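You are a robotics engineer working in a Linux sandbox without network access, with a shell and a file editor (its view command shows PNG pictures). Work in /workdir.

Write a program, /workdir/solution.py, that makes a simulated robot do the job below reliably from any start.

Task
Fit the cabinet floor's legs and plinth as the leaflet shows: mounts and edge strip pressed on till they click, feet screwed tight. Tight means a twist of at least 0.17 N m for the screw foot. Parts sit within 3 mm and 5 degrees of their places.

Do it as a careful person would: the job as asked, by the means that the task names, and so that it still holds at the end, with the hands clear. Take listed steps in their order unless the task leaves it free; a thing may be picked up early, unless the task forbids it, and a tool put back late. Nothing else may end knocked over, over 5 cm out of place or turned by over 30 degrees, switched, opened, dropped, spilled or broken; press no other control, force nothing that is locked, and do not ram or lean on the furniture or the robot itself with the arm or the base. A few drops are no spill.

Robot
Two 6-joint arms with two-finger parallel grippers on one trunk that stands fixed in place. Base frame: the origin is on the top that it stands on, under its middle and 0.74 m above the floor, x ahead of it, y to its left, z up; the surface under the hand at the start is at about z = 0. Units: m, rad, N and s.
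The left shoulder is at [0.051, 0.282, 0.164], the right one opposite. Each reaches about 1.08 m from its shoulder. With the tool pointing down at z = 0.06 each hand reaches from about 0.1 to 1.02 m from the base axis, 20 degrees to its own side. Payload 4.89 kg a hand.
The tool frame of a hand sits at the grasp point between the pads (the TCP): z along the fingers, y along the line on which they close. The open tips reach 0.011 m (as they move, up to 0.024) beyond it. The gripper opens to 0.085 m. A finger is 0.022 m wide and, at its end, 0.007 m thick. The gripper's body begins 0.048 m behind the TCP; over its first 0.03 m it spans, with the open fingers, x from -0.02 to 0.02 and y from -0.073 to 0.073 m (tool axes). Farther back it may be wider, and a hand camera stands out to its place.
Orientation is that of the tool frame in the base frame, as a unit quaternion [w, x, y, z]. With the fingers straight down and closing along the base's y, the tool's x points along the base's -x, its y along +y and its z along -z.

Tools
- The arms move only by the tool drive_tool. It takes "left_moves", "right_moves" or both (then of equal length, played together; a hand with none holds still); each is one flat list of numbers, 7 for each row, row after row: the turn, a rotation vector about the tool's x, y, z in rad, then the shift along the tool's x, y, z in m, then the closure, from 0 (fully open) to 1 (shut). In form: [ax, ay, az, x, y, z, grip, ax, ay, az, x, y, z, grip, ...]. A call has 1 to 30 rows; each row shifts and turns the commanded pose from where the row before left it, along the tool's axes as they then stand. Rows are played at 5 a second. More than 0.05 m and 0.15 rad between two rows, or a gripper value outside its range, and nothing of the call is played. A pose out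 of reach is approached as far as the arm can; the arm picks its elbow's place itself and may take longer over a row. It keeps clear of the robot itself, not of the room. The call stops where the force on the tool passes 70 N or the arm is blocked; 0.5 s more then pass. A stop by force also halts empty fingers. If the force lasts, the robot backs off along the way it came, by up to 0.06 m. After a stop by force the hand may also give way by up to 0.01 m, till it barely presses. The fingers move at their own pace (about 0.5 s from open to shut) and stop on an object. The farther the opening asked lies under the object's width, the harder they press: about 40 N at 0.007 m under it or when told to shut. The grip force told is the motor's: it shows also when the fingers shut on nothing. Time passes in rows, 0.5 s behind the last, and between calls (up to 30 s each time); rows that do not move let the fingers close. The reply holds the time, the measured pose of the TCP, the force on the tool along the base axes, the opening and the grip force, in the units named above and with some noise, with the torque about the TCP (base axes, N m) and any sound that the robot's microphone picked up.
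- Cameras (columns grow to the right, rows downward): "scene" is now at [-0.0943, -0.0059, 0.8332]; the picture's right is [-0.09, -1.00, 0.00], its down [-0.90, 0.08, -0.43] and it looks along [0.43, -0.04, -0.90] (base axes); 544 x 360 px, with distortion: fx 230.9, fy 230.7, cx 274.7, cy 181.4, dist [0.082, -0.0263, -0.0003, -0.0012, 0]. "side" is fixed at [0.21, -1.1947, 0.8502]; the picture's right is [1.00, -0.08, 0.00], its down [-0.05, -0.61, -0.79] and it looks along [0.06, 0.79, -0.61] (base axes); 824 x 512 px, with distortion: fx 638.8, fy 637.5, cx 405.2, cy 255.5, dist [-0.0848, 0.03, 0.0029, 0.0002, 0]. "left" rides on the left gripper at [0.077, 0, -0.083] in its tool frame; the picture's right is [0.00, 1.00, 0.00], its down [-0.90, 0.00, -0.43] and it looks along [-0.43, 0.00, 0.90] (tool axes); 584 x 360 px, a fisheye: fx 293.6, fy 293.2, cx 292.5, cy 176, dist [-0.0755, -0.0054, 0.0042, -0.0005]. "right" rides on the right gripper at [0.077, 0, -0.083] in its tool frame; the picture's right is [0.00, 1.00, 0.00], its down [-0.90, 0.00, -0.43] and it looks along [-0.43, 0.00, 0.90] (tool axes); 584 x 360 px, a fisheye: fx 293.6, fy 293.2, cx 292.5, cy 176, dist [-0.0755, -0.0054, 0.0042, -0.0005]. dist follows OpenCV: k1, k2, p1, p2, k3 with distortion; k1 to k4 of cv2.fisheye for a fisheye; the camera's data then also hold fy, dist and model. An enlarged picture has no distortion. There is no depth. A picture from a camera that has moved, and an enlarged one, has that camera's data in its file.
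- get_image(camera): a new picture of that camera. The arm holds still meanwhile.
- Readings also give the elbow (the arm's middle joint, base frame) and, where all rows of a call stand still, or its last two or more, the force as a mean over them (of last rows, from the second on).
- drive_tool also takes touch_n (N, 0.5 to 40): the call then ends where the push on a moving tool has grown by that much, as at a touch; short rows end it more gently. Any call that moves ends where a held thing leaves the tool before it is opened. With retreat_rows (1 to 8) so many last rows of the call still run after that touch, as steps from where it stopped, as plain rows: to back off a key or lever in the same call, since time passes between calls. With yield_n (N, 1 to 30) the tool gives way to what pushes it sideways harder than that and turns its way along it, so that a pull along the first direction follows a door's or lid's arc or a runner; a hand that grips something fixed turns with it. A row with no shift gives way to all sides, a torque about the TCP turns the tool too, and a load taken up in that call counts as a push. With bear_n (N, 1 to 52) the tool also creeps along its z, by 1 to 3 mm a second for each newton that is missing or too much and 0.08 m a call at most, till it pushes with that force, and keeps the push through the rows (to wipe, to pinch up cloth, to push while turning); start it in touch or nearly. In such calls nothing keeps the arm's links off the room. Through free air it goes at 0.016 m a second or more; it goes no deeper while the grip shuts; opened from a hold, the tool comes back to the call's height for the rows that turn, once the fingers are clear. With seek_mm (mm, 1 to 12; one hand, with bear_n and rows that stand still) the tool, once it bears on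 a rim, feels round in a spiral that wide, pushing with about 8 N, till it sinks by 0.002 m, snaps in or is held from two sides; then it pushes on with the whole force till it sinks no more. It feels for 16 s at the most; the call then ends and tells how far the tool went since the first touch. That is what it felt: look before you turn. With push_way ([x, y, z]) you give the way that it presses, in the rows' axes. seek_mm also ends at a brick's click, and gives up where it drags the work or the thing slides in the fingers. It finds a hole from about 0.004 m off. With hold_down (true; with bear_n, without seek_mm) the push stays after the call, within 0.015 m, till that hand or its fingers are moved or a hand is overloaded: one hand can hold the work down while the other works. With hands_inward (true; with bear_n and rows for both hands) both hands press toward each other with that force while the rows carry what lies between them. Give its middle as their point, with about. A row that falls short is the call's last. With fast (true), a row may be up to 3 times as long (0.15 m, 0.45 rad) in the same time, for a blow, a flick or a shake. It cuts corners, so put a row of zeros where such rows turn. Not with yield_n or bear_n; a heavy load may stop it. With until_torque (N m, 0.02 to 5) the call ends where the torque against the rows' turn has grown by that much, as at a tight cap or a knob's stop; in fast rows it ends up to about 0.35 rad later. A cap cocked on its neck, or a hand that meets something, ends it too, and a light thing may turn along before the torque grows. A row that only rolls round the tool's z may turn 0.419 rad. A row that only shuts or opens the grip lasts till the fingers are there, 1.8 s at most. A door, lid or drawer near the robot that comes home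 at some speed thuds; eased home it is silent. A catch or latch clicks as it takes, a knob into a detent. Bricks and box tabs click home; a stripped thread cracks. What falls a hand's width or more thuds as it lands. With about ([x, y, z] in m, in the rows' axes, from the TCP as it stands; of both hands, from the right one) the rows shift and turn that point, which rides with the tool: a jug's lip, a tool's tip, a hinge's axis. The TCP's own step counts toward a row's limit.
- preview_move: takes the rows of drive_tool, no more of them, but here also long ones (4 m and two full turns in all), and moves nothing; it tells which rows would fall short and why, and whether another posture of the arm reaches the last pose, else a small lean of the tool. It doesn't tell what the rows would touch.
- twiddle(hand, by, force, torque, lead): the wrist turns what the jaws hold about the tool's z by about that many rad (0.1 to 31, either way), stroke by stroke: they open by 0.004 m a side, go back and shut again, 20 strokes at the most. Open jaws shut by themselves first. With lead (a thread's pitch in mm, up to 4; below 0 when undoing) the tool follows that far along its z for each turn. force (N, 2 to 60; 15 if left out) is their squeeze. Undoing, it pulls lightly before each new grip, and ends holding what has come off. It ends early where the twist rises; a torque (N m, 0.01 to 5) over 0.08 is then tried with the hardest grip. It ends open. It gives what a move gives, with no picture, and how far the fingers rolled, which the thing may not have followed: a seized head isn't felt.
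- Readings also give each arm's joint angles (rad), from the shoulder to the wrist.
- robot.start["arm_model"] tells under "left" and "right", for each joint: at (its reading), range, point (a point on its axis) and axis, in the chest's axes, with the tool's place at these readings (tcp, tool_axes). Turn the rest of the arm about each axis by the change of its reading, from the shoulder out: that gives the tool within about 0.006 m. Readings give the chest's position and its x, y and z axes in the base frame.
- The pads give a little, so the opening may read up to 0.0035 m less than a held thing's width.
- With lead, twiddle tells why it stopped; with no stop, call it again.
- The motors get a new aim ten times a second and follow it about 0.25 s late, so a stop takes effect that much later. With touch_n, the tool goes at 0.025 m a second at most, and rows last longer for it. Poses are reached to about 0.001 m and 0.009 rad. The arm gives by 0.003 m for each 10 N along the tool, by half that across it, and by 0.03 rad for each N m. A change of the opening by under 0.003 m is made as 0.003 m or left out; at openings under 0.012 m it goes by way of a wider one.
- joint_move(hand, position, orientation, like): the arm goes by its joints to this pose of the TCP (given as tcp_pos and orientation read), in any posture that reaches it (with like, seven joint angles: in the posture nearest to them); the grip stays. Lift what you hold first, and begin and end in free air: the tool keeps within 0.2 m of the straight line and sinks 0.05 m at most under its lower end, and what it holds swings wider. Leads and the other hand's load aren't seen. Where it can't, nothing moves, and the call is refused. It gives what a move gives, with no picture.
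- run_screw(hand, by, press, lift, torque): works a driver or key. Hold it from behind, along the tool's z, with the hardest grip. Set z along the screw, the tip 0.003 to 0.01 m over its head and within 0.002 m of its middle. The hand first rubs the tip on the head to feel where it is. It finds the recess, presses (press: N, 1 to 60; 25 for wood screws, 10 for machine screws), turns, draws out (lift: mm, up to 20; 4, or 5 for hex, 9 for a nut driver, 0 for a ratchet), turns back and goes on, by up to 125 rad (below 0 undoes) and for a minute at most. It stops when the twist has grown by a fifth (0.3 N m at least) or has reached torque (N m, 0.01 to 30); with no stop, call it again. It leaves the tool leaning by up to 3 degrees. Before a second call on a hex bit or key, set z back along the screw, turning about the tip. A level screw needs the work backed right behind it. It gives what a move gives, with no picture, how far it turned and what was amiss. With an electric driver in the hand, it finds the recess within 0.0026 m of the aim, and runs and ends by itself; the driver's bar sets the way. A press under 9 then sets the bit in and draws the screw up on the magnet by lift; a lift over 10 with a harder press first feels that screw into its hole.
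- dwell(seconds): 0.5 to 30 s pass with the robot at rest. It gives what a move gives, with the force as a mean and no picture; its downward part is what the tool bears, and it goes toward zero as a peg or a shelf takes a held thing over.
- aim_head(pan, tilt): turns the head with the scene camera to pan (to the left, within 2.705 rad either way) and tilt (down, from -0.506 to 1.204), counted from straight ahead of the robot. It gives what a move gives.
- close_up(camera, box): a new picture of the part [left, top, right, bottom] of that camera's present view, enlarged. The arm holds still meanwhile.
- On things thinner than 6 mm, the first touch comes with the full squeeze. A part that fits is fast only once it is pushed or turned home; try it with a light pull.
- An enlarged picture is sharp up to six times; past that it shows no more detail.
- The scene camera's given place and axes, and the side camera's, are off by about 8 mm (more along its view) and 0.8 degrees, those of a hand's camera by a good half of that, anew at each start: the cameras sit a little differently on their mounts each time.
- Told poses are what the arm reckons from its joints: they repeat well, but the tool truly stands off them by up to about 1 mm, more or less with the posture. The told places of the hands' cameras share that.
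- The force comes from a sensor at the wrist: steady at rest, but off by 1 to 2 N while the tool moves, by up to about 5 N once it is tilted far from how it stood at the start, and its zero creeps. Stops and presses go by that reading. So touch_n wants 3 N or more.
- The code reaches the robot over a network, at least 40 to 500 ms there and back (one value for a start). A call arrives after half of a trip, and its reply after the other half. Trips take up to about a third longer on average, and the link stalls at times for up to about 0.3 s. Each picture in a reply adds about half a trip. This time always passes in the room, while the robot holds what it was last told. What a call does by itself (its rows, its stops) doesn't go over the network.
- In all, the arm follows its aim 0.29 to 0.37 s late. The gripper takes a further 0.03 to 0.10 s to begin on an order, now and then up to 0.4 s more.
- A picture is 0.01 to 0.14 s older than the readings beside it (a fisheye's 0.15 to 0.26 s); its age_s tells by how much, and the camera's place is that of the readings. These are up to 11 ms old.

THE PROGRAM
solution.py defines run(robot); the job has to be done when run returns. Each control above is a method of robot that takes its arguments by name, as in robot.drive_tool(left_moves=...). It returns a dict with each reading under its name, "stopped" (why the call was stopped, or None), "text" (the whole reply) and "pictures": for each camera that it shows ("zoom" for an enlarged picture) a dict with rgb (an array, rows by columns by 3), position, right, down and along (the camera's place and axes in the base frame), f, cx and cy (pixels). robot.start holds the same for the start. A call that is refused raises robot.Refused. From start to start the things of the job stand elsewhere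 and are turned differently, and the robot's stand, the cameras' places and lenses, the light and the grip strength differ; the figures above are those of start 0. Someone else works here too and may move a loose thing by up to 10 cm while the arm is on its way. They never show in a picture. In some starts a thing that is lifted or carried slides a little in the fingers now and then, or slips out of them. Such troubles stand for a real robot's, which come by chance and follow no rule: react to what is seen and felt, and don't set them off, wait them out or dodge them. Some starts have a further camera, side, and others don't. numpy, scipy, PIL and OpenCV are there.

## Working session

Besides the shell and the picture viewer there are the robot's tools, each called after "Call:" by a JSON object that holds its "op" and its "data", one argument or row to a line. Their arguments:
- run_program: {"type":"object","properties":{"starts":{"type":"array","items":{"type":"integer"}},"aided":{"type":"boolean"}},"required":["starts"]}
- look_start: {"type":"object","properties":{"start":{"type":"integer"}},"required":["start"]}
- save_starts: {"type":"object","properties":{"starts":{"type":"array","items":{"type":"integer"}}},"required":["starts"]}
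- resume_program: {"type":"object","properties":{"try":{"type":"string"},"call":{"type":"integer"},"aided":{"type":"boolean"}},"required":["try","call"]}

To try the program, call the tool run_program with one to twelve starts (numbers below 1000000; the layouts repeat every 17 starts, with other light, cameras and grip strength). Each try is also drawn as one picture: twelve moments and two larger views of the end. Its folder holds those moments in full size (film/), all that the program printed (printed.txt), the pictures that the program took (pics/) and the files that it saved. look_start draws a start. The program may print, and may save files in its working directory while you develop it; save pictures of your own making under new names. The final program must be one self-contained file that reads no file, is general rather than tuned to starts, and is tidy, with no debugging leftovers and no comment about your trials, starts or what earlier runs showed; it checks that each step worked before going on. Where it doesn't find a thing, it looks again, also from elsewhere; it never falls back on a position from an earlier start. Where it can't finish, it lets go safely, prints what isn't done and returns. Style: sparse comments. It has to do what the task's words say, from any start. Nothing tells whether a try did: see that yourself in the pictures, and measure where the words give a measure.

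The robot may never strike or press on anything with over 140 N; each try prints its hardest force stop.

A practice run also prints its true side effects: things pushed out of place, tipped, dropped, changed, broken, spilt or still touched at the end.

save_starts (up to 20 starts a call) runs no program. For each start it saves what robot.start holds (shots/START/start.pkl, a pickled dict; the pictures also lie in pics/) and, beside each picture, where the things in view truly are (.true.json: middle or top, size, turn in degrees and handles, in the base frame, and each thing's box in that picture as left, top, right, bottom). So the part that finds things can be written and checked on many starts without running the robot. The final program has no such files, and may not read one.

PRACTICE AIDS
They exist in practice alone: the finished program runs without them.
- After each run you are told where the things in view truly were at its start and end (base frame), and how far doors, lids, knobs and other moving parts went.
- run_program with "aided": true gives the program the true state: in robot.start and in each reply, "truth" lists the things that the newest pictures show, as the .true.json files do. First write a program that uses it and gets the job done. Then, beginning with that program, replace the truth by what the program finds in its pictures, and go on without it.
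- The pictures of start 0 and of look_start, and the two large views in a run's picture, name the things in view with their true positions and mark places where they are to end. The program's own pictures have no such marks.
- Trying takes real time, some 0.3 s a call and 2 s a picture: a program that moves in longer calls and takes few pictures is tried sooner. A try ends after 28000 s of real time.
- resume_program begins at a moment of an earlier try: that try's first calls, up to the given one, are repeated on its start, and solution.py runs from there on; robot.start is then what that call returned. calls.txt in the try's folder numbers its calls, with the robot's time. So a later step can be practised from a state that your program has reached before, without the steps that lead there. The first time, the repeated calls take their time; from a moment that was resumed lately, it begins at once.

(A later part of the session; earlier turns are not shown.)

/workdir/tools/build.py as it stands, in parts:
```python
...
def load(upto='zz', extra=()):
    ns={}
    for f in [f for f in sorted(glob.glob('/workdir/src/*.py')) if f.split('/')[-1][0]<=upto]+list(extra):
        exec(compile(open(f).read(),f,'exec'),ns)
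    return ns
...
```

```bash
cd /workdir && cat src/a_geom.py src/b_solid.py src/c_arm.py src/d_view.py
```

```text
import math

import cv2
import numpy as np
from scipy.optimize import least_squares
from scipy.spatial.transform import Rotation

X, Y, Z = np.eye(3)


# ---------------------------------------------------------------- geometry

def unit(v):
    v = np.asarray(v, float)
    return v / np.maximum(np.linalg.norm(v, axis=-1, keepdims=True), 1e-12)


def rot(v):
    return cv2.Rodrigues(np.asarray(v, float).reshape(3, 1))[0]


def rotvec(R):
    return Rotation.from_matrix(R).as_rotvec()


def pose(R=None, p=(0, 0, 0)):
    T = np.eye(4)
    if R is not None:
        T[:3, :3] = R
    T[:3, 3] = p
    return T


def inv(T):
    return pose(T[:3, :3].T, -T[:3, :3].T @ T[:3, 3])


def apply(T, pts):
    return np.asarray(pts, float) @ T[:3, :3].T + T[:3, 3]


def shift(x=0.0, y=0.0, z=0.0):
    return pose(None, (x, y, z))


def spin(angle):
    return pose(rot(Z * angle))


def moved(T, by):
    return pose(T[:3, :3], T[:3, 3] + by)


def flat_pose(x, y, z, yaw):
    return pose(rot(Z * yaw), (x, y, z))


def heading(angle):
    return np.array([math.cos(angle), math.sin(angle), 0.0])


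def yaw_of(T):
    return math.atan2(T[1, 0], T[0, 0])


def wrap(angle, period=2 * math.pi):
    return (angle + period / 2) % period - period / 2


def angle_between(a, b):
    return math.acos(float(np.clip(unit(a) @ unit(b), -1, 1)))


def frame(z, y):
    z = unit(z)
    y = unit(y - z * (y @ z))
    return np.column_stack([np.cross(y, z), y, z])


def apart(A, B):
    return np.linalg.norm(A[:3, 3] - B[:3, 3]), np.linalg.norm(rotvec(A[:3, :3].T @ B[:3, :3]))


def line(A, B, step=0.04, turn=0.13):
    dist, ang = apart(A, B)
    n = max(1, math.ceil(dist / step), math.ceil(ang / turn))
    w = rotvec(A[:3, :3].T @ B[:3, :3])
    return [pose(A[:3, :3] @ rot(w * k / n), A[:3, 3] + (B[:3, 3] - A[:3, 3]) * k / n) for k in range(1, n + 1)]


def ring(radius, z, n=24, centre=(0, 0)):
    a = np.arange(n) * 2 * math.pi / n
    return np.column_stack([centre[0] + radius * np.cos(a), centre[1] + radius * np.sin(a), np.full(n, z)])




# ---------------------------------------------------------------- solids and the kit's shapes

class Solid:
    """A box with rounded upright edges; a cylinder and a capsule are special cases."""

    def __init__(self, T, half, corner=0.0, grow=0.0, bevel=(0.0, 0.0)):
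        self.T, self.half, self.corner, self.grow, self.bevel = T, np.array(half, float), corner, grow, bevel
        self.reach = np.abs(T[:3, :3]) @ self.half + grow

    def at(self, T, grow=0.0):
        return Solid(T @ self.T, self.half, self.corner, self.grow + grow, self.bevel)

    def distance(self, pts):
        d = np.abs((pts - self.T[:3, 3]) @ self.T[:3, :3]) - self.half
        x, y, z = d[..., 0] + self.corner, d[..., 1] + self.corner, d[..., 2]
        r = np.hypot(np.maximum(x, 0), np.maximum(y, 0)) + np.minimum(np.maximum(x, y), 0) - self.corner
        return np.hypot(np.maximum(r, 0), np.maximum(z, 0)) + np.minimum(np.maximum(r, z), 0) - self.grow

    def corners(self, n=32):
        a = (np.arange(n if self.corner else 4) + 0.5) * 2 * math.pi / (n if self.corner else 4)
        way = np.column_stack([np.cos(a), np.sin(a)])
        core, h = np.sign(way) * (self.half[:2] - self.corner), self.half[2]
        levels = []
        for sign, bevel in zip((-1, 1), self.bevel):
            levels += [(self.corner - bevel, sign * h)] + [(self.corner, sign * (h - bevel))] * (bevel > 0)
        return apply(self.T, np.vstack([np.column_stack([core + r * way, np.full(len(a), z)]) for r, z in levels]))


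def box(x, y, z, corner=0.0, bevel=(0.0, 0.0)):
    span = np.array([np.array([-s, s]) if np.isscalar(s) else s for s in (x, y, z)], float)
    return Solid(pose(None, span.mean(1)), np.abs(span[:, 1] - span[:, 0]) / 2, corner, bevel=bevel)


def cylinder(r, z, x=0.0, y=0.0, bevel=(0.0, 0.0)):
    return box((x - r, x + r), (y - r, y + r), z, r, bevel)


def capsule(a, b, r):
    along = np.subtract(b, a)
    R = frame(along, np.eye(3)[np.argmin(np.abs(along))])
    return Solid(pose(R, np.add(a, b) / 2), (0, 0, np.linalg.norm(along) / 2), grow=r)


def gaps(solids, pts, radii=0.0, most=0.05):
    """Distance of each ball from the nearest solid, capped at most."""
    shape = pts.shape[:-1]
    radii = np.broadcast_to(radii, shape).ravel()
    pts = pts.reshape(-1, 3)
    out = np.full(len(pts), most)
    x, y, z = np.ascontiguousarray(pts.T)
    span, low, high = radii + most, pts.min(0), pts.max(0)
    widest = span.max()
    for s in solids:
        c, e = s.T[:3, 3], s.reach
        if (c - e - widest > high).any() or (c + e + widest < low).any():
            continue
        near = np.flatnonzero(np.abs(y - c[1]) < span + e[1])
        near = near[(np.abs(x[near] - c[0]) < span[near] + e[0]) & (np.abs(z[near] - c[2]) < span[near] + e[2])]
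        if len(near):
            out[near] = np.minimum(out[near], s.distance(pts[near]) - radii[near])
    return out.reshape(shape)


# ---------------------------------------------------------------- the arms

UPPER_ARM, FOREARM, SIDE_STEP, WRIST_LINK, TOOL_LENGTH = 0.425, 0.392, 0.134, 0.1, 0.242
FULL_GAP = 0.0852
CAMERA = pose(frame([-0.4297, 0, 0.903], np.array([-0.903, 0, -0.4297])), (0.077, 0, -0.083))


def tip_reach(gap):
    return 0.011 + math.sqrt(0.0575 ** 2 - (gap / 2 - 0.0057) ** 2) - 0.044


def hand_balls(gap):
    """Rows of x, y, z, radius and spare margin in the tool frame."""
    h, tip, swing = gap / 2, tip_reach(gap), 0.8 * (1 - gap / FULL_GAP)
    knuckle, heel = np.array([h + 0.0075, tip - 0.0445]), np.array([h + 0.0255, tip - 0.051])
    crank = np.array([0.0306, -0.0835]) + 0.0321 * heading(swing - 0.19)[:2]
    finger = [(x, h + 0.004, tip - z, 0.004, 0) for x in (-0.007, 0, 0.007) for z in np.arange(0.004, 0.036, 0.0075)]
    finger += [(x, h + y, tip - 0.001, 0.001, 0) for x in (-0.01, 0.01) for y in (0.001, 0.006)]
    finger += [(x, h + 0.008, tip - z, 0.005, 0) for x in (-0.004, 0.004) for z in (0.014, 0.024, 0.033)]
    finger += [(x, *knuckle, 0.008, 0.001) for x in (-0.0115, 0, 0.0115)]
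    finger += [(x, *(knuckle + heel) / 2, 0.007, 0.001) for x in (-0.007, 0.007)]
    finger += [(x, *heel + t * (crank - heel), 0.008, 0.002) for x in (-0.007, 0.007) for t in (0, 0.33, 0.67, 1)]
    finger += [(x, *knuckle + t * ((0.0132, -0.0775) - knuckle), 0.007, 0.001) for x in (-0.0125, 0.0125)
               for t in (0.25, 0.5)]
    finger += [(0, 0.022, -0.073, 0.022, 0.002), (-0.038, 0.01, -0.087, 0.018, 0.005),
               (-0.038, 0.01, -0.103, 0.018, 0.005)]
    body = [(0, 0, -0.07, 0.022, 0.002), (0, 0, -0.105, 0.04, 0.005), (0, 0, -0.14, 0.043, 0.005),
            (0.083, 0, -0.095, 0.022, 0.005), (0.052, 0, -0.108, 0.012, 0.005)]
    return np.vstack([finger, np.multiply(finger, (1, -1, 1, 1, 1)), body])


ROUGH_HAND = np.array([(0, 0, -0.14, 0.043), (0, 0, -0.1, 0.045), (0.083, 0, -0.095, 0.024), (-0.038, 0, -0.095, 0.026)]
                      + [(0, s * y, z, r) for s in (-1, 1)
                         for y, z, r in ((0.05, -0.08, 0.025), (0.045, -0.045, 0.03), (0.028, 0.0, 0.03))])


class Arm:
    """Kinematics in the elbow-up, wrist-out posture; q holds the six moving joints."""

    def __init__(self, side, start):
        model = start["arm_model"][side]
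        self.sign = 1 if side == "left" else -1
        self.shoulder = np.add(start["chest position"], model["point"][0])
        self.low, self.high = np.delete(np.array(model["range"]), 2, 0).T + [[0.09], [-0.09]]
        self.low[2], self.low[4], self.high[4] = 0.3, 0.35, math.pi - 0.35

    def links(self, q):
        """The tool poses and, from the base outward, the links as (one end, other end, radius)."""
        q = np.atleast_2d(q)
        out = np.column_stack([np.cos(q[:, 0]), -self.sign * np.sin(q[:, 0]), np.zeros(len(q))])
        inner = -self.sign * np.cross(Z, out)
        tipped = lambda a: np.sin(a)[:, None] * out + np.cos(a)[:, None] * Z
        pitch = q[:, 1] + q[:, 2] - q[:, 3]
        shoulder = self.shoulder + 0 * out
        elbow = shoulder + UPPER_ARM * tipped(q[:, 1])
        wrist = elbow + FOREARM * tipped(q[:, 1] + q[:, 2])
        link = tipped(pitch + math.pi / 2)
        hub = wrist + SIDE_STEP * inner + WRIST_LINK * link
        z = np.cos(q[:, 4:5]) * inner - np.sin(q[:, 4:5]) * tipped(pitch)
        x = self.sign * np.sin(q[:, 5:6]) * np.cross(z, link) - np.cos(q[:, 5:6]) * link
        T = np.tile(np.eye(4), (len(q), 1, 1))
        T[:, :3] = np.stack([x, np.cross(z, x), z, hub + TOOL_LENGTH * z], -1)
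        upper, fore = 0.138 * inner, 0.007 * inner
        return T, [(shoulder + upper, shoulder + upper + 0.14 * (elbow - shoulder), 0.087),
                   (shoulder - 0.13 * Z, shoulder + 0.012 * Z, 0.072),
                   (shoulder + upper, elbow + upper, 0.052),
                   (elbow + fore, elbow + upper, 0.085),
                   (elbow + fore, wrist + fore, 0.045),
                   (wrist + fore, wrist + fore + 0.1 * (elbow - wrist), 0.068),
                   (wrist + 0.05 * inner, wrist + SIDE_STEP * inner, 0.045),
                   (hub - 0.11 * link, hub + 0.005 * link, 0.043),
                   (hub - 0.026 * z, hub + 0.08 * z, 0.043)]

    def tool(self, q):
        return self.links(q)[0][0]

    def solve(self, T):
        """Joint angles for tool poses; NaN where they are out of reach."""
        T = np.reshape(T, (-1, 4, 4))
        x, z = T[:, :3, 0], T[:, :3, 2]
        hub = T[:, :3, 3] - TOOL_LENGTH * z - self.shoulder
        dot = lambda a, b: (a * b).sum(1)
        with np.errstate(invalid="ignore"):
            away = np.hypot(hub[:, 0], hub[:, 1])
            turn = wrap(np.arctan2(hub[:, 1], hub[:, 0]) + self.sign * np.arcsin(SIDE_STEP / away))
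            out = np.column_stack([np.cos(turn), np.sin(turn), np.zeros(len(T))])
            swing = np.arccos(np.clip(dot(z, -self.sign * np.cross(Z, out)), -1, 1))
            pitch = np.arctan2(-dot(z, out), -z[:, 2])
            r, h = dot(hub, out) - WRIST_LINK * np.cos(pitch), hub[:, 2] + WRIST_LINK * np.sin(pitch)
            bend = np.arccos((r * r + h * h - UPPER_ARM ** 2 - FOREARM ** 2) / (2 * UPPER_ARM * FOREARM))
            lift = np.arctan2(r, h) - np.arctan2(FOREARM * np.sin(bend), UPPER_ARM + FOREARM * np.cos(bend))
            link = np.cos(pitch)[:, None] * out - np.sin(pitch)[:, None] * Z
            roll = np.arctan2(self.sign * dot(x, np.cross(z, link)), -dot(x, link))
            q = np.column_stack([-self.sign * turn, lift, bend, lift + bend - pitch, swing, roll])
            q[~((q >= self.low) & (q <= self.high)).all(1) | (away < 0.16)] = np.nan
        return q

    def body(self, q, hand=True):
        T, links = self.links(q)
        solids = [capsule(a[0], b[0], r) for a, b, r in links]
        solids.append(cylinder(0.077, (0, 0.1), *self.shoulder[:2]))
        if hand:
            solids += [Solid(T[0] @ shift(*b[:3]), (0, 0, 0), grow=b[3]) for b in ROUGH_HAND]
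        return solids

    def clearance(self, q, solids, balls, most=0.03):
        """Least free distance of arm and hand from the solids and from the arm itself, per posture."""
        q = np.atleast_2d(q)
        out = np.full(len(q), -1.0)
        ok = np.flatnonzero(~np.isnan(q).any(1))
        if not len(ok):
            return out
        T, links = self.links(q[ok])
        place = lambda b: b[:, :3] @ T[:, :3, :3].transpose(0, 2, 1) + T[:, None, :3, 3]
        beads = [a[:, None] + (b - a)[:, None] * np.linspace(first, 1, n)[:, None]
                 for (a, b, _), first, n in zip(links, (0, 0, 0.3, 0, 0, 0, 0, 0, 0), (3, 0, 6, 3, 9, 2, 3, 4, 4))]
        sizes = [np.full(b.shape[1], link[2]) for b, link in zip(beads, links)]
        free = np.minimum(gaps(solids, place(balls), balls[:, 3] + balls[:, 4], most).min(1),
                          gaps(solids, np.hstack(beads[1:]), np.hstack(sizes[1:]) + 0.008, most).min(1))
        hub = T[:, :2, 3] - TOOL_LENGTH * T[:, :2, 2] - self.shoulder[:2]
        musts = [gaps(solids, beads[0], sizes[0], 0.01).min(1) - 0.003,
                 hub[:, 0] * np.cos(q[ok, 0]) - self.sign * hub[:, 1] * np.sin(q[ok, 0]) - 0.07]
        rough = balls[(balls[:, 3] > 0.0075) | (balls[:, 3] < 0.002)]
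        pts, radii = np.hstack([place(rough)] + beads[5:]), np.hstack([rough[:, 3]] + sizes[5:])
        for k, (a, b, r) in enumerate(links[:6]):
            n = len(radii) if k < 3 else len(rough)
            rel, along = pts[:, :n] - a[:, None], (b - a)[:, None]
            rel -= np.clip(rel @ along.transpose(0, 2, 1) / (along * along).sum(-1, keepdims=True), 0, 1) * along
            musts.append((np.sqrt(np.einsum("ijk,ijk->ij", rel, rel)) - radii[:n]).min(1) - r - 0.006)
        out[ok] = np.minimum(free, np.where(np.min(musts, 0) > 0, most, np.min(musts, 0)))
        return out

    def route(self, a, b, solids, balls, margin=0.02):
        """A list of postures from a to b whose straight joins are free, or None."""
        weight = np.array([1, 1, 0.8, 0.4, 0.4, 0.2])
        length = lambda p, q: np.linalg.norm((q - p) * weight, axis=-1)
        ends = np.minimum(self.clearance([a, b], solids, balls) - 0.003, margin)

        def free_part(p, q):
            way = p + (q - p) * np.linspace(0, 1, 2 + int(length(p, q) / 0.025))[1:, None]
            need = np.minimum(margin, np.minimum(ends[0] + 0.04 * length(a, way), ends[1] + 0.04 * length(b, way)))
            hit = np.flatnonzero(self.clearance(way, solids, balls) < need)
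            return way[:hit[0] if len(hit) else None], not len(hit)

        if free_part(a, b)[1]:
            return [a, b]
        rng = np.random.default_rng(0)
        trees = [[(a, None)], [(b, None)]]

        def grow(tree, aim):
            node = min(tree, key=lambda n: length(n[0], aim))
            way, whole = free_part(node[0], aim)
            if whole or len(way) > 3:
                tree.append((way[-1 if whole else -2], node))
            return whole

        def branch(node):
            return [node[0]] + branch(node[1]) if node else []

        for n in range(240):
            near = (a, b)[n % 2] + (b - a) * (0.5 - n % 2) * rng.uniform(0, 2) * (n > 5)
            aim = self.solve(moved(self.tool(near), Z * rng.uniform(0.05, 0.3)))[0]
            if n > 20 or np.isnan(aim[0]):
                aim = np.where(np.isnan(aim), near, aim) + rng.normal(size=6) * min(0.6, n / 100) / np.sqrt(weight)
            grow(trees[n % 2], np.clip(aim, self.low, self.high))
            if grow(trees[1 - n % 2], trees[n % 2][-1][0]):
                break
        else:
            return None
        path = branch(trees[0][-1])[::-1] + branch(trees[1][-1])[1:]
        for _ in range(25):
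            i, j = sorted(rng.integers(0, len(path) - 1, 2))
            p, q = (path[k] + (path[k + 1] - path[k]) * t for k, t in ((i, rng.random() ** 2), (j, rng.random() ** 0.5)))
            if i < j and free_part(p, q)[1]:
                path = path[:i + 1] + [p, q] + path[j + 1:]
        return path

    def trace(self, path, step=0.047, turn=0.14):
        """Tool poses, one a row, along a list of postures."""
        fine = np.vstack([p + (q - p) * np.linspace(0, 1, 2 + int(np.abs(q - p).max() / 0.01))[1:, None]
                          for p, q in zip([path[0]] + path, path)])
        T = self.links(fine)[0]
        moves = np.linalg.norm(np.diff(T[:, :3, 3], axis=0), axis=1) / step
        turns = np.arccos(np.clip(((T[1:, :3, :3] * T[:-1, :3, :3]).sum((1, 2)) - 1) / 2, -1, 1)) / turn
        used = np.r_[0, np.cumsum(np.max([moves, turns, np.abs(np.diff(fine, axis=0)).max(1) / 0.22], 0) + 1e-9)]
        marks = np.linspace(0, used[-1], 2 + int(used[-1]))[1:]
        return list(self.links(np.column_stack([np.interp(marks, used, c) for c in fine.T]))[0])


# ---------------------------------------------------------------- pictures

def above(value, level, soft):
    return np.clip(0.5 + (value - level) / (2 * soft), 0, 1)


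# Each rule takes brightness, redness and yellowness as log ratios, with the bare bench at zero.
COLOURS = {
    "bench": lambda l, a, b: above(-np.abs(a), -0.07, 0.03) * above(-np.abs(b), -0.09, 0.03) * above(l, -0.9, 0.2),
    "dark": lambda l, a, b: above(-l, 0.3, 0.12) * above(-a - b, 0.22, 0.07) * above(a, -0.27, 0.05),
    "grey": lambda l, a, b: above(l, -1.15, 0.25) * above(-a - b, 0.25, 0.08) * above(a, -0.27, 0.05),
    "white": lambda l, a, b: above(l, -0.12, 0.12) * above(-a - b, 0.15, 0.06),
    "red": lambda l, a, b: above(a - 0.3 * np.abs(b), 0.27 - 0.05 * l, 0.08),
    "brown": lambda l, a, b: above(a - b, 0.08, 0.04) * above(a, 0.0, 0.04) * above(-a, -0.33 + 0.08 * l, 0.06),
    "orange": lambda l, a, b: above(b + 0.06 * l, 0.06, 0.03) * above(b - 0.6 * a, 0.0, 0.04),
}


class View:
    """A picture with its camera's place and the bodies that hide part of it."""

    def __init__(self, picture, tone=(5.2, 0.13, 0.24)):
        u, _, vt = np.linalg.svd(np.column_stack([picture["right"], picture["down"], picture["along"]]))
        self.T = self.told = pose(u @ vt, picture["position"])
        self.focal = np.array([picture["f"], picture.get("fy", picture["f"])])
        self.centre = np.array([picture["cx"], picture["cy"]])
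        self.bend = picture["dist"] if picture.get("model") == "fisheye" else None
        self.rgb = cv2.GaussianBlur(np.asarray(picture["rgb"], np.float32), (0, 0), 0.7)
        r, g, b = cv2.split(np.log(self.rgb + 4))
        self.shades = np.dstack([g, r - g, g - b])
        some = self.shades[::4, ::4].reshape(-1, 3)
        bench = some[(some[:, 0] > 4.3) & (np.abs(some[:, 1] - 0.14) < 0.09) & (np.abs(some[:, 2] - 0.27) < 0.14)]
        self.tone = np.median(bench, 0) if len(bench) > 0.04 * len(some) and self.bend is not None else np.array(tone)
        self.maps = {}
        rows, cols = np.indices(g.shape)
        self.open = (np.hypot(cols - self.centre[0], rows - self.centre[1]) < 0.96 * self.focal[0]) | (self.bend is None)

    def project(self, pts):
        c = (pts - self.T[:3, 3]) @ self.T[:3, :3]
        if self.bend is None:
            return c[..., :2] / np.maximum(c[..., 2:], 1e-3) * self.focal + self.centre
        r = np.hypot(c[..., 0], c[..., 1]) + 1e-12
        t = np.minimum(np.arctan2(r, c[..., 2]), 1.6)
        return c[..., :2] * (t * np.polyval([*self.bend[::-1], 1], t * t) / r)[..., None] * self.focal + self.centre

    def colour(self, name):
        if name not in self.maps:
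            self.maps[name] = COLOURS[name](*cv2.split((self.shades - self.tone).astype(np.float32))).astype(np.float32)
        return self.maps[name]
```

```bash
cd /workdir && cat tools/build.py tools/lay.py tools/data.py tools/mock0.py tools/mont.py exp/s1.py exp/meas.py exp/cal1.py exp/col.py; ls runs shots shots/0 shots/0/pics
```

```text
import glob,sys
def source(extra=(), upto='zz'):
    files=[f for f in sorted(glob.glob('/workdir/src/*.py')) if f.split('/')[-1][0]<=upto]
    return ''.join(open(f).read() for f in files+list(extra))
def load(upto='zz', extra=()):
    ns={}
    for f in [f for f in sorted(glob.glob('/workdir/src/*.py')) if f.split('/')[-1][0]<=upto]+list(extra):
        exec(compile(open(f).read(),f,'exec'),ns)
    return ns
if __name__=='__main__':
    upto=sys.argv[1] if len(sys.argv)>1 else 'zz'
    open('/workdir/solution.py','w').write(source(sys.argv[2:],upto))
import json,glob,pickle,sys
import numpy as np
def truth(n):
    seen={}
    out=[]
    for f in sorted(glob.glob(f'/workdir/shots/{n}/pics/*.true.json')):
        for t in json.load(open(f))['things']:
            k=(t['name'],tuple(t['centre']))
            if k not in seen: seen[k]=1; out.append(t)
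    return out
if __name__=='__main__':
    for n in range(17):
        T=truth(n); s=pickle.load(open(f'/workdir/shots/{n}/start.pkl','rb'))
        print(n,list(s['pictures']),s['left_tcp_pos'],s['right_tcp_pos'])
        for nm in sorted({t['name'] for t in T}):
            print('   ',nm[:14].ljust(14),' '.join('(%d,%d,%d y%d t%d)'%(*[round(1000*v) for v in t['centre']],t['yaw'],t['tilt']) for t in T if t['name']==nm))
import glob,pickle,re,sys,time; sys.path[:0]=['/workdir/tools']
import numpy as np
np.set_printoptions(precision=4,suppress=True,linewidth=170)
def surveys():
    out={}
    for f in sorted(glob.glob('/workdir/runs/01[56]_*/s1.pkl')): out[int(re.search(r'start(\d+)',f)[1])]=pickle.load(open(f,'rb'))
    return out
import sys,pickle,runpy,numpy as np; sys.path[:0]=['/workdir/tools']
from lay import truth
ns=runpy.run_path('/workdir/solution.py'); globals().update({k:v for k,v in ns.items() if not k.startswith('__')})
class R:
    def __init__(s,n):
        s.start=pickle.load(open(f'/workdir/shots/{n}/start.pkl','rb')); s.start['truth']=truth(n); s.r=dict(s.start); s.A={k:Arm(k,s.start) for k in('left','right')}
        s.T={k:s.A[k].tool(np.delete(s.start[k+'_joint angles'],2)) for k in s.A}
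    def drive_tool(s,**kw):
        for k in s.A:
            rows=np.reshape(kw.get(k+'_moves',[]),(-1,7)); assert len(rows)<=30
            for r in rows:
                assert np.linalg.norm(r[:3])<=0.15 and np.linalg.norm(r[3:6])<=0.05,r
                s.T[k]=s.T[k]@pose(rot(r[:3]),r[3:6]); s.r['time']+=0.2
            q=s.A[k].solve(s.T[k])[0]; assert not np.isnan(q[0])
            s.r[k+'_joint angles']=np.insert(q,2,0); s.r[k+'_tcp_pos']=s.T[k][:3,3]; s.r[k+'_orientation']=np.roll(Rotation.from_matrix(s.T[k][:3,:3]).as_quat(),1)
        return dict(s.r)
    def preview_move(s,**kw): return dict(text='x')
    def get_image(s,camera): return dict(stopped=None,pictures=s.start['pictures'])
import os; os.chdir('/tmp')
for n in map(int,sys.argv[1:]): print('start',n); run(R(n))
import cv2, numpy as np
def mont(ims, path, cols=3, size=(584,360), names=None, rgb=True):
    g=[]
    for i,x in enumerate(ims):
        x=cv2.resize(np.ascontiguousarray(x[:,:,::-1] if rgb else x),size,interpolation=cv2.INTER_CUBIC if size[0]>x.shape[1] else cv2.INTER_AREA)
        if names: cv2.putText(x,str(names[i]),(5,20),0,0.6,(0,255,255),2)
        g.append(x)
    while len(g)%cols: g.append(np.zeros_like(g[0]))
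    cv2.imwrite(path,np.vstack([np.hstack(g[i:i+cols]) for i in range(0,len(g),cols)]))

import pickle, time
def run(robot):
    st={'r':robot.start}; truth={}
    def take(r):
        st['r']={**st['r'],**r}
        tr=r.get('truth')
        if tr:
            for t in (tr['things'] if isinstance(tr,dict) else tr): truth[(t['name'],tuple(np.round(t['centre'],2)))]=t
        if r['stopped']: print('STOP',r['stopped'])
        return r
    take(robot.start)
    arms={s:Arm(s,robot.start) for s in ('left','right')}
    def T(s):
        w,x,y,z=st['r'][s+'_orientation']; return pose(Rotation.from_quat([x,y,z,w]).as_matrix(),st['r'][s+'_tcp_pos'])
    Q=lambda s: np.delete(st['r'][s+'_joint angles'],2)
    def rows(s,Ts):
        out=[]
        for a,b in zip([T(s)]+Ts,Ts):
            D=inv(a)@b; out+=[*rotvec(D[:3,:3]),*D[:3,3],0.0]
        return [float(v) for v in out]
    def play(s,Ts):
        R=rows(s,Ts+Ts[-1:])
        for i in range(0,len(R),210): take(robot.drive_tool(**{s+'_moves':R[i:i+210]}))
    post=[capsule((0,0,0),(-0.1,0,0.85),0.05),cylinder(0.06,(0,0.1))]
    ceil=[box((0.4,0.9),0.5,(0,0.275)),box(2,2,(-0.1,0.09))]
    other=lambda s:'left' if s=='right' else 'right'
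    B=hand_balls(FULL_GAP)
    def scene(s,low):
        o=other(s); return post+arms[o].body(Q(o))+low
    def travel(s,q,low):
        t=time.time(); p=arms[s].route(Q(s),q,scene(s,low),B)
        if p is None: print('no route',s,q); return False
        play(s,arms[s].trace(p)); err=np.abs(Q(s)-q).max()
        if err>0.02 or len(p)>2: print(s,'len',len(p),'err',err,st['r']['text'][:200] if err>0.02 else '')
        return True
    def cam(p,along,right): 
        along=unit(along); return pose(frame(along,np.cross(along,right)),p)@inv(CAMERA)
    out=[]
    def shot(s,tag):
        r=take(robot.get_image(camera=s)); p=dict(r['pictures'][s]); p.update(side=s,tag=tag,tool=T(s),q={k:Q(k) for k in arms}); out.append(p)
    take(robot.drive_tool(**{s+'_moves':rows(s,[moved(T(s),Z*(0.38-T(s)[2,3])*k/4) for k in range(1,5)]) for s in arms}))
    ceil[1]=box(2,2,(-0.1,0.07))
    park={s:arms[s].solve(cam((0.36,a.sign*0.62,0.5),-Z-0.15*a.sign*Y-0.1*X,-Y))[0] for s,a in arms.items()}
    print(park)
    order=['left','right'] if abs(T('left')[1,3])>abs(T('right')[1,3]) else ['right','left']
    for s in order: travel(s,park[s],ceil); shot(s,'survey')
    for s in order[::-1]:
        a=arms[s]
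        for x,y in ((0.42,0.33),(0.26,0.1)):
            travel(s,a.solve(cam((x,a.sign*y,0.48),-Z+(0.33-x)*X,-Y))[0],ceil); shot(s,'survey')
        P=np.array([t for t in truth.values() if 'panel' in t['name']][0]['centre'])+Z*0.009
        lf=[t for t in truth.values() if 'leaflet' in t['name']][0]
        low=[box(0.22,0.11,(0,0.28)).at(flat_pose(*lf['centre'][:2],0,math.radians(lf['yaw']))),box(2,2,(-0.1,0.07))]
        for k,(yaw,lean,dist) in enumerate(((1.5,0.45,0.3),(3.0,0.45,0.28),(-1.5,0.45,0.3))):
            best=None
            for dy in (0,0.25,-0.25,0.5,-0.5):
              for dd in (0,0.05,0.1):
                h=heading(a.sign*(yaw+dy)*-1); along=math.sin(lean)*h-math.cos(lean)*Z
                q=a.solve(cam(P-along*(dist+dd),along,np.cross(h,Z)))[0]
                if best is None and a.clearance(q,scene(s,low),B)[0]>0.025: best=q
            if best is not None and travel(s,best,low): shot(s,'cal')
            else: print('no cal view',s,k)
        travel(s,park[s],low)
    print('time',st['r']['time'])
    pickle.dump(dict(views=out,truth=list(truth.values())),open('s1.pkl','wb'))
import sys,pickle; sys.path[:0]=['tools','src','exp']
from cal1 import *
from mont import mont
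E=np.load('exp/E.npy')
def outline(v,pieces,T,sp=5):
    hs=[]
    for P in pieces:
        uv=v.project(apply(T,P)); i=cv2.convexHull(uv.astype(np.float32),returnPoints=False)[:,0]; hs.append((uv[i],i))
    out=[]
    for k,(h,i) in enumerate(hs):
        e=np.roll(h,-1,0)-h; L=np.linalg.norm(e,axis=1); cs=np.r_[0,np.cumsum(L)]; s=np.arange(sp/2,cs[-1],sp); j=np.searchsorted(cs,s)-1; t=(s-cs[j])/L[j]
        p=h[j]+e[j]*t[:,None]; n=unit(np.column_stack([e[j,1],-e[j,0]])); keep=np.ones(len(p),bool)
        for m,(g,_) in enumerate(hs):
            if m!=k:
                f=np.roll(g,-1,0)-g; nn=unit(np.column_stack([f[:,1],-f[:,0]])); keep&=((p+2*n)@nn.T-(g*nn).sum(1)).max(1)>1.5
        for a,b,c,dd in zip(i[j][keep],np.roll(i,-1)[j][keep],t[keep],n[keep]): out.append((k,a,b,c,*dd))
    return np.array(out)
def pts(pieces,o):
    off=np.r_[0,np.cumsum([len(p) for p in pieces])]; A=np.vstack(pieces); k=off[o[:,0].astype(int)]
    return A[k+o[:,1].astype(int)]*(1-o[:,3:4])+A[k+o[:,2].astype(int)]*o[:,3:4]
def fit(V,model,x0,T0s,which,cls,name,Rs=(30,20,12,8,5,4,3)):
    n=len(x0); x=np.r_[x0,np.zeros(6*len(T0s)),np.zeros(2*len(V))]
    Tof=lambda x,w: T0s[w]@pose(rot(x[n+6*w:n+6*w+3]),x[n+6*w+3:n+6*w+6])
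    for R in Rs:
        data=[]
        for vi,v in enumerate(V):
            T=Tof(x,which[vi]); o=outline(v,model(x[:n]),T); uv=v.project(apply(T,pts(model(x[:n]),o)))+1000*x[n+6*len(T0s)+2*vi:][:2]; N=o[:,4:6]
            s=np.arange(-R-4,R+5); g=(uv[:,None]+N[:,None]*s[None,:,None]).astype(np.float32)
            im=cv2.GaussianBlur(v.rgb.astype(np.float32),(0,0),0.8); pr=cv2.remap(im,g[...,0],g[...,1],cv2.INTER_LINEAR); c=cls(pr).astype(float)
            gr=np.linalg.norm(np.gradient(pr,axis=1),axis=2); sc=gr*np.roll(c,3,1)*(1-np.roll(c,-3,1))*np.exp(-.5*(s/R)**2); sc[:,:4]=0; sc[:,-4:]=0
            j=sc.argmax(1); a=np.arange(len(j)); ok=sc[a,j]>3; j=np.clip(j,1,len(s)-2)
            dl=np.clip(.5*(gr[a,j-1]-gr[a,j+1])/(gr[a,j-1]-2*gr[a,j]+gr[a,j+1]-1e-9),-1,1)
            data.append((o[ok],(uv+N*(s[j]+dl)[:,None])[ok]))
        def res(y):
            M=model(y[:n]); return np.concatenate([((v.project(apply(Tof(y,which[vi]),pts(M,o)))+1000*y[n+6*len(T0s)+2*vi:][:2]-q)*o[:,4:6]).sum(1) for vi,(v,(o,q)) in enumerate(zip(V,data))]+[(y[:n]-x0)*300,y[n+6*len(T0s):]*2000,y[n:n+6*len(T0s)]*3])
        r=least_squares(res,x,x_scale=0.001,loss='soft_l1',f_scale=max(.5,R/6),max_nfev=15); x=r.x
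    print(name,'dims mm',(x[:n]*1000).round(2),'med',np.median(abs(r.fun)),'shift',x[n+6*len(T0s):]*1000)
    for w in range(len(T0s)): T=Tof(x,w); print(T[:3,3],'z',T[:3,2],'yaw',math.degrees(yaw_of(T)))
    ims=[]
    for vi,v in enumerate(V):
        im=v.rgb.copy(); T=Tof(x,which[vi]); o=outline(v,model(x[:n]),T,4)
        for u in v.project(apply(T,pts(model(x[:n]),o)))+1000*x[n+6*len(T0s)+2*vi:][:2]: cv2.circle(im,(int(u[0]*8),int(u[1]*8)),6,(0,255,0),-1,cv2.LINE_AA,3)
        ims.append(im)
    return ims
def views(ks):
    V=[View(d[k]) for k in ks]
    for v in V: v.T=v.told@E
    return V
def lathe(prof,c=(0,0),n=48): return np.vstack([ring(r,z,n,c) for r,z in prof])
def prism(pr,h): return np.array([[s*h,y,z] for s in(-1,1) for y,z in pr])
def mount(x):
    a,b,rc,t,R,H,rp,lp,rp2,ch=x
    k=ring(rc,0,24); fl=k+np.sign(k.round(9)+1e-12*np.roll(k,-6,0))*[a-rc,b-rc,0]
    return [np.vstack([fl,fl+[0,0,t]]),lathe([(R,t),(R,H-0.001),(R-0.001,H)])]+[lathe([(rp,0),(rp,-lp+ch),(rp2,-lp)],(s*0.016,0),24) for s in(-1,1)]
def foot(x):
    r1,z1,r2,z2,r3=x
    return [lathe([(r1-0.002,0),(r1,0.002),(r1,z1)]),lathe([(r2,z1),(r2,z2)]),lathe([(r3,z2),(r3,0.055),(r3-0.001,0.056)])]
def clip(x):
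    R,h,w,t,y1,y2,y3,y4,H,k=x
    return [lathe([(R,0),(R,h-.001),(R-.001,h)]),prism([(-.02,0),(-.02,t),(-y4,t),(-y4,0)],w),prism([(-y1,0),(-y1,H),(-y2,H-k),(-y2,0)],w),prism([(-y3,0),(-y3,H-k),(-y4,H),(-y4,0)],w)]
if __name__=='__main__':
    def mp(c,yaw,tilt): T=flat_pose(*c,math.radians(yaw))@pose(rot(X*math.radians(tilt))); return T@shift(z=-0.0195)
    a=fit(views(['m0','m1','m2','m3']),mount,np.array([29,21,8,4,16.5,50,5,11,3.5,2])/1000,[mp([0.399,-0.238,0.032],7,90),mp([0.172,-0.38,0.02],-93,95)],[0,0,0,1],lambda p:(p.max(-1)<85)&(p[...,1]-p[...,0]<12)&(p[...,0]-p[...,2]<16),'mount')
    b=fit(views(['f0','f1','f2','f3','f4']),foot,np.array([11,14,17,42,25.5])/1000,[shift(0.369,-0.521,0)],[0]*5,lambda p:(p[...,0]-p[...,2]<0.2*p[...,0]),'foot')
    c=fit(views(['c0','c1','c2','c3','c4']),clip,np.array([22,20,11,3,30,33,46.5,50,30,8])/1000,[flat_pose(0.437,-0.383,0,math.radians(-164))@shift(y=0.014)],[0]*5,lambda p:(p[...,0]>1.7*p[...,1]),'clip')
    mont([x[60:524,60:524] for x in a+b[1:]+c[:1]+c[2:]],'v/a.png',4,(400,400))
import sys,pickle; sys.path[:0]=['tools','src']
from a_geom import *
np.set_printoptions(precision=4,suppress=True,linewidth=150)
class View:
    def __init__(s,p):
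        s.rgb=p['rgb']; R=np.column_stack([p['right'],p['down'],p['along']]); u,_,vt=np.linalg.svd(R)
        s.told=pose(u@vt,p['position']); s.T=s.told; s.f=np.array([p['f'],p.get('fy',p['f'])]); s.c=np.array([p['cx'],p['cy']]); s.model=p.get('model'); s.dist=p.get('dist')
    def project(s,P,fs=1):
        c=(P-s.T[:3,3])@s.T[:3,:3]; r=np.hypot(c[:,0],c[:,1])+1e-12
        if s.model=='fisheye':
            t=np.arctan2(r,c[:,2]); k=s.dist; t2=t*t
            xy=c[:,:2]*(t*(1+t2*(k[0]+t2*(k[1]+t2*(k[2]+t2*k[3]))))/r)[:,None]
        else: xy=c[:,:2]/c[:,2:]
        return xy*s.f*fs+s.c
d=pickle.load(open('runs/004_start0/e1.pkl','rb'))
if __name__=='__main__':
    V=[View(d[k]) for k in d if k[0]=='p']
    H0=np.array([[sx*x,y,0] for sx in(-1,1) for x in(0.091,0.123) for y in(-0.055,0.06)])
    P0=flat_pose(0.275,-0.049,0.021,math.radians(-8))
    obs=[]
    for vi,v in enumerate(V):
        g=v.rgb.mean(2); n,lab,st,ce=cv2.connectedComponentsWithStats((g<150).astype(np.uint8))
        uv=v.project(apply(P0,H0))
        for hi,u in enumerate(uv):
            ok=[i for i in range(1,n) if 15<st[i,4]<400 and np.linalg.norm(ce[i]-u)<16]
            if not ok: continue
            i=min(ok,key=lambda i:np.linalg.norm(ce[i]-u))
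            m=cv2.dilate((lab==i).astype(np.uint8),np.ones((5,5)))>0
            w=np.clip((np.percentile(g[m],90)-g)/(np.percentile(g[m],90)-120),0,1)*m; yy,xx=np.nonzero(m)
            obs.append((vi,hi,(w[m]@xx)/w.sum(),(w[m]@yy)/w.sum(),math.sqrt(w.sum()/math.pi)))
    obs=np.array(obs); print(len(obs))
    def res(x):
        E=pose(rot(x[:3]),x[3:6]); H=np.column_stack([x[6:22].reshape(8,2),np.full(8,x[22])]); out=[]
        for vi,v in enumerate(V):
            v.T=v.told@E; o=obs[obs[:,0]==vi]; out.append((v.project(H[o[:,1].astype(int)])-o[:,2:4]).ravel())
        return np.concatenate(out)
    x=np.r_[np.zeros(6),apply(P0,H0)[:,:2].ravel(),0.021]
    r=least_squares(res,x,x_scale=0.001); x=r.x
    print('E',x[:6],'z',x[22],'rms',r.fun.std()); print(r.fun.reshape(-1,2).round(1).T)
    print(apply(inv(P0),np.column_stack([x[6:22].reshape(8,2),np.full(8,x[22])])))
    print('sd',np.sqrt(np.diag(np.linalg.inv(r.jac.T@r.jac)))[:6]*r.fun.std())
    print(obs[obs[:,0]==3][:,4]*0.36/357)
    np.save('exp/E.npy',pose(rot(x[:3]),x[3:6]))
import sys; sys.path[:0]=['tools']
from data import *
import build; globals().update(build.load())
D=surveys(); S={}
gx,gy=np.meshgrid(np.arange(0.1,0.7,0.02),np.arange(-0.65,0.65,0.02)); G=np.column_stack([gx.ravel(),gy.ravel(),0*gx.ravel()])
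def samp(v,P):
    uv=v.project(np.atleast_2d(P)); ok=(abs(uv[:,0]-292)<240)&(uv[:,1]>4)&(uv[:,1]<215); uv=uv[ok].round().astype(int); return v.sm[uv[:,1],uv[:,0]]
feat=lambda c: np.stack([np.log(c[...,1]+4),np.log((c[...,0]+4)/(c[...,1]+4)),np.log((c[...,1]+4)/(c[...,2]+4))],-1)
for n,d in D.items():
    line_=[]
    for p in d['views']:
        v=View(p); v.sm=cv2.GaussianBlur(v.rgb.astype(np.float32),(0,0),1.0)
        f=feat(samp(v,G)); f=f[(f[:,1]>0.05)&(f[:,1]<0.3)&(f[:,2]>0.12)&(f[:,2]<0.5)]; tab=np.median(f,0); S.setdefault('TABLE',[]).append(tab)
        for t in d['truth']:
            c=np.array(t['centre']); T=flat_pose(*c,math.radians(t['yaw'])); nm=t['name']
            if 'panel' in nm: P=apply(T,[(a,b,0.009) for a in(-.06,.06) for b in(-.07,0,.07)])
            elif 'foot' in nm: P=c+Z*(0.028 if t['tilt']==0 else 0)
            elif 'board' in nm or 'strip' in nm: P=apply(T,[(a,0,0) for a in np.linspace(-.12,.12,9)])
            elif 'clip' in nm: P=apply(T,ring(0.02,0.005,12,(0,0.014)))
            elif 'leaf' in nm: P=apply(T,[(a,-0.08,-0.11) for a in np.linspace(-.19,.19,19)])
            else: P=c
            c=samp(v,P)
            if len(c)<max(1,len(np.atleast_2d(P))*0.6): continue
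            f=feat(c); f=f[np.argsort(f[:,1])[-3]] if 'clip' in nm else np.median(f,0)
            S.setdefault(nm,[]).append(f-tab)
            if 'panel' in nm: S.setdefault('PANEL',[]).append(f); line_.append('%d/%d/%d'%tuple(np.median(c,0)))
    print(n,' '.join(line_))
for k,f in S.items(): print(k[:16].ljust(16),len(f),*[np.percentile(np.array(f)[:,i],[2,10,50,90,98]).round(2) for i in range(3)])
runs:
002_start0
003_start0
004_start0
005_start0
006_start0
007_start0
008_start0
009_start0
010_start0
011_start0
012_start0
013_start0
013_start6
013_start9
014_start0
014_start6
014_start9
015_start0
015_start6
015_start9
016_start18
016_start19
016_start20
016_start21
016_start22
016_start24
016_start25
016_start27
016_start28
016_start29
016_start30
016_start31
017_start0
018_start0

shots:
0
1
10
11
12
13
14
15
16
2
3
4
5
6
7
8
9

shots/0:
pics
start.pkl

shots/0/pics:
000_left.json
000_left.png
000_left.true.json
000_right.json
000_right.png
000_right.true.json
000_scene.json
000_scene.png
000_scene.true.json
000_side.json
000_side.png
000_side.true.json
```

View /workdir/start0/pics/000_scene.png

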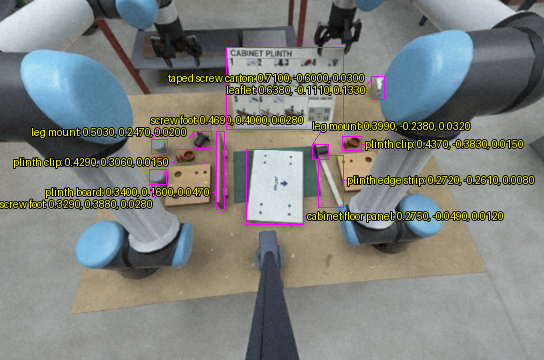

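View /workdir/start0/pics/000_side.png

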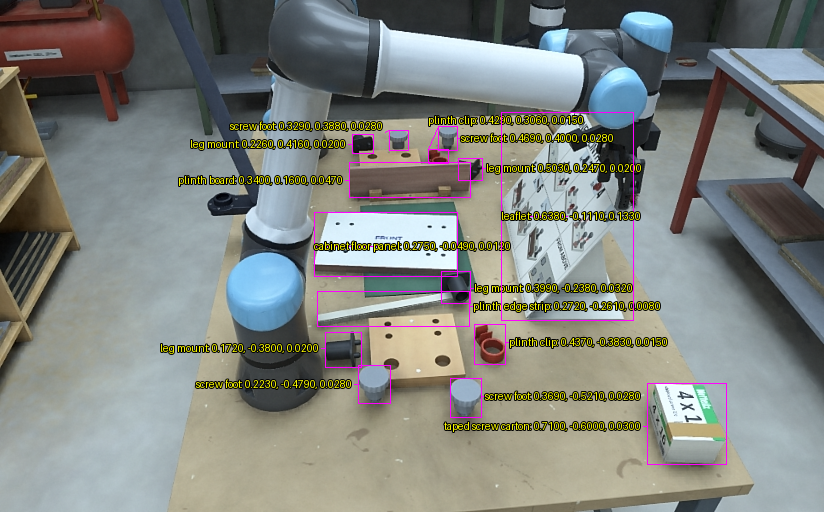

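```bash
cd /workdir && python tools/lay.py | grep -v "leaflet\|taped" | cut -c1-150 | awk 'NR<=200' | grep -v "^[0-9]* \[" | awk '{printf "%s%s", ($1=="cabinet"?"\nL" n++ " ":" | "), $0}' | sed 's/  */ /g; s/plinth //g; s/cabinet floor/P/; s/screw //; s/leg //; s/ t0)/)/g'; echo; python -c "
import pickle,numpy as np
s=pickle.load(open('shots/0/start.pkl','rb')); print(np.round(s['arm_model']['left']['range'],2).tolist()); print(s['pictures']['left'].keys()); print(s.keys())"
```

```text
L0 P (275,-49,12 y-8) | mount (503,247,20 y-124 t95) (172,-380,20 y-93 t95) (226,416,20 y-164 t95) (399,-238,32 y7 t90) | board (340,160,47 y0) | clip (429,306,15 y-164) (437,-383,15 y-164) | edge st (272,-261,8 y-170) | foot (469,400,28 y24) (369,-521,28 y119) (329,388,28 y80) (223,-479,28 y49)
L1 P (228,-171,12 y-13) | mount (344,301,20 y1 t95) (298,-362,20 y89 t95) (444,280,20 y-171 t95) (195,-359,20 y-73 t95) | board (340,60,47 y0) | clip (479,163,15 y53) (513,-504,15 y-83) | edge st (488,-268,8 y-92) | foot (108,225,28 y17) (192,-579,28 y51 t180) (196,158,28 y142) (343,-594,28 y52)
L2 P (199,160,12 y-84 t1) | mount (387,245,23 y-96 t95) (145,-176,20 y-82 t95) (174,549,20 y49 t95) (438,102,23 y-3 t95) | board (340,360,47 y0) | clip (546,557,15 y31) (510,-227,15 y22) | edge st (351,-70,8 y-2) | foot (403,472,28 y117) (229,-292,28 y-164) (472,297,28 y107) (340,-335,28 y-26)
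L3 P (330,-150,12 y-90) | mount (510,215,20 y164 t95) (204,-392,20 y107 t95) (172,176,20 y108 t95) (504,-415,20 y149 t95) | board (340,60,47 y0) | clip (301,325,15 y-139) (465,-544,15 y109) | edge st (340,-359,8 y0) | foot (158,271,28 y123) (192,-505,28 y116) (421,327,28 y90) (310,-657,28 y92)
L4 P (283,-95,12 y176) | mount (489,206,20 y-104 t95) (405,-342,27 y-82 t91) (181,134,20 y89 t95) (180,-546,20 y-177 t95) | board (340,60,47 y0) | clip (353,320,15 y179) (538,-479,15 y-8) | edge st (320,-358,8 y-9) | foot (106,146,28 y-12) (135,-270,28 y-79) (190,318,28 y68) (447,-624,28 y-65)
L5 P (330,50,12 y-90) | mount (173,315,20 y-17 t95) (470,-216,20 y149 t95) (430,443,20 y128 t95) (71,-111,20 y-34 t95) | board (340,260,47 y0) | clip (514,324,15 y-71) (119,-241,15 y-26) | edge st (261,-147,8 y-5) | foot (179,501,28 y-106) (255,-325,36 y-90) (137,131,28 y163) (432,-387,28 y64)
L6 P (304,-64,12 y91) | mount (112,286,20 y-47 t95) (368,-283,25 y102 t108) (110,82,20 y-165 t95) (248,-324,34 y-102 t94) | board (290,110,47 y0) | clip (546,259,15 y160) (448,-534,15 y84) | edge st (290,-310,8 y0) | foot (105,188,20 y-83 t73) (80,-549,20 y-100 t72) (350,299,28 y17) (393,-393,28 y103)
L7 P (310,-110,12 y-170) | mount (173,253,20 y-129 t95) (445,-578,20 y-4 t95) (414,138,20 y-144 t95) (218,-387,27 y-53 t112) | board (340,60,47 y0) | clip (545,216,15 y54) (622,-477,15 y-73) | edge st (340,-360,8 y0) | foot (91,105,28 y98) (288,-288,31 y1) (294,341,28 y-86) (366,-595,28 y65)
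L8 P (330,-50,12 y-90) | mount (308,404,20 y-12 t95) (400,-286,29 y179 t80) (167,11,20 y-121 t95) (228,-261,31 y-173 t90) | board (340,160,47 y0) | clip (556,286,15 y89) (575,-311,15 y-8) | edge st (340,-260,8 y0) | foot (185,275,28 y-55) (34,-262,28 y-156) (400,383,28 y3) (166,-527,28 y21)
L9 P (213,-12,12 y-95 t2) | mount (285,437,20 y81 t95) (484,-392,20 y-178 t95) (345,290,44 y-90) (451,-5,21 y122 t99) | board (340,210,47 y0) | clip (461,332,15 y176) (406,-275,15 y-170) | edge st (340,-210,8 y0) | foot (359,523,28 y-53 t180) (249,-490,28 y-116) (606,337,28 y129) (411,-368,20 y133 t72)
L10 P (349,-161,12 y101) | mount (182,-133,20 y99 t95) (527,-458,20 y119 t95) (272,295,20 y61 t95) (184,-248,20 y25 t95) | board (340,60,47 y0) | clip (489,134,15 y62) (414,-456,15 y173) | edge st (357,-374,8 y-6) | foot (104,86,28 y-134) (424,-598,28 y-77) (625,130,28 y17) (153,-567,28 y-78)
L11 P (296,13,12 y9) | mount (276,289,45 y0 t4) (243,-428,20 y56 t95) (309,538,20 y170 t95) (170,-338,20 y-17 t95) | board (340,260,47 y0) | clip (552,356,15 y-49) (498,-316,15 y163) | edge st (225,-150,8 y3) | foot (201,425,28 y116) (355,-394,28 y-62) (402,475,28 y61) (556,-220,28 y167)
L12 P (330,150,12 y-90) | mount (255,440,44 y-90) (469,-246,20 y-100 t95) (147,176,20 y-23 t95) (437,-183,20 y-37 t95) | board (340,360,47 y0) | clip (511,425,15 y-34) (47,-116,15 y84) | edge st (327,-58,8 y0) | foot (146,522,28 y-165) (340,-299,28 y30) (406,524,28 y-165) (345,-225,36 y-90)
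L13 P (261,-12,12 y-180) | mount (527,293,20 y38 t95) (275,-521,20 y-63 t95) (423,336,20 y-12 t95) (183,-302,20 y138 t95) | board (340,160,47 y0) | clip (546,201,15 y95) (476,-392,15 y45) | edge st (340,-260,8 y0) | foot (187,343,28 y-138) (178,-480,20 y-39 t72) (335,405,20 y28 t73) (105,-203,28 y88)
L14 P (247,-74,12 y-28) | mount (186,153,20 y26 t95) (527,-374,20 y97 t95) (345,190,44 y-90) (270,-284,28 y-19 t40) | board (340,110,47 y0) | clip (511,215,15 y-133) (245,-576,15 y-118) | edge st (256,-316,8 y7) | foot (117,302,28 y-81 t180) (477,-462,28 y83) (293,366,28 y169) (419,-403,20 y83 t72)
L15 P (332,142,12 y0) | mount (255,440,44 y-90) (300,-67,20 y60 t95) (146,313,20 y-143 t95) (194,-211,20 y11 t95) | board (340,360,47 y0) | clip (304,627,15 y137) (485,-154,15 y96) | edge st (157,-148,8 y81) | foot (187,542,28 y108) (345,-324,28 y-7) (468,492,28 y6) (401,-53,28 y-8)
L16 P (287,15,12 y-2) | mount (186,388,20 y122 t95) (507,-243,20 y-50 t95) (261,177,23 y-82 t95) (150,-184,28 y-155 t32) | board (340,260,47 y0) | clip (493,343,15 y-178) (632,-239,15 y61) | edge st (276,-155,8 y-2) | foot (202,504,28 y99) (255,-384,28 y47) (345,425,36 y-90) (146,-266,28 y165)
[[-2.97, 2.97], [-1.66, 1.95], [0.0, 0.0], [0.03, 2.86], [-1.15, 4.76], [-2.97, 2.97], [-3.05, 3.05]]
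dict_keys(['position', 'right', 'down', 'along', 'f', 'cx', 'cy', 'fy', 'dist', 'model', 'age_s', 'rgb'])
dict_keys(['stopped', 'text', 'time', 'left_tcp_pos', 'left_orientation', 'left_force', 'left_torque', 'left_finger_gap', 'left_grip_force', 'left_joint angles', 'left_elbow', 'right_tcp_pos', 'right_orientation', 'right_force', 'right_torque', 'right_finger_gap', 'right_grip_force', 'right_joint angles', 'right_elbow', 'chest position', 'chest axes', 'head pan, tilt', 'pictures', 'arm_model'])
```

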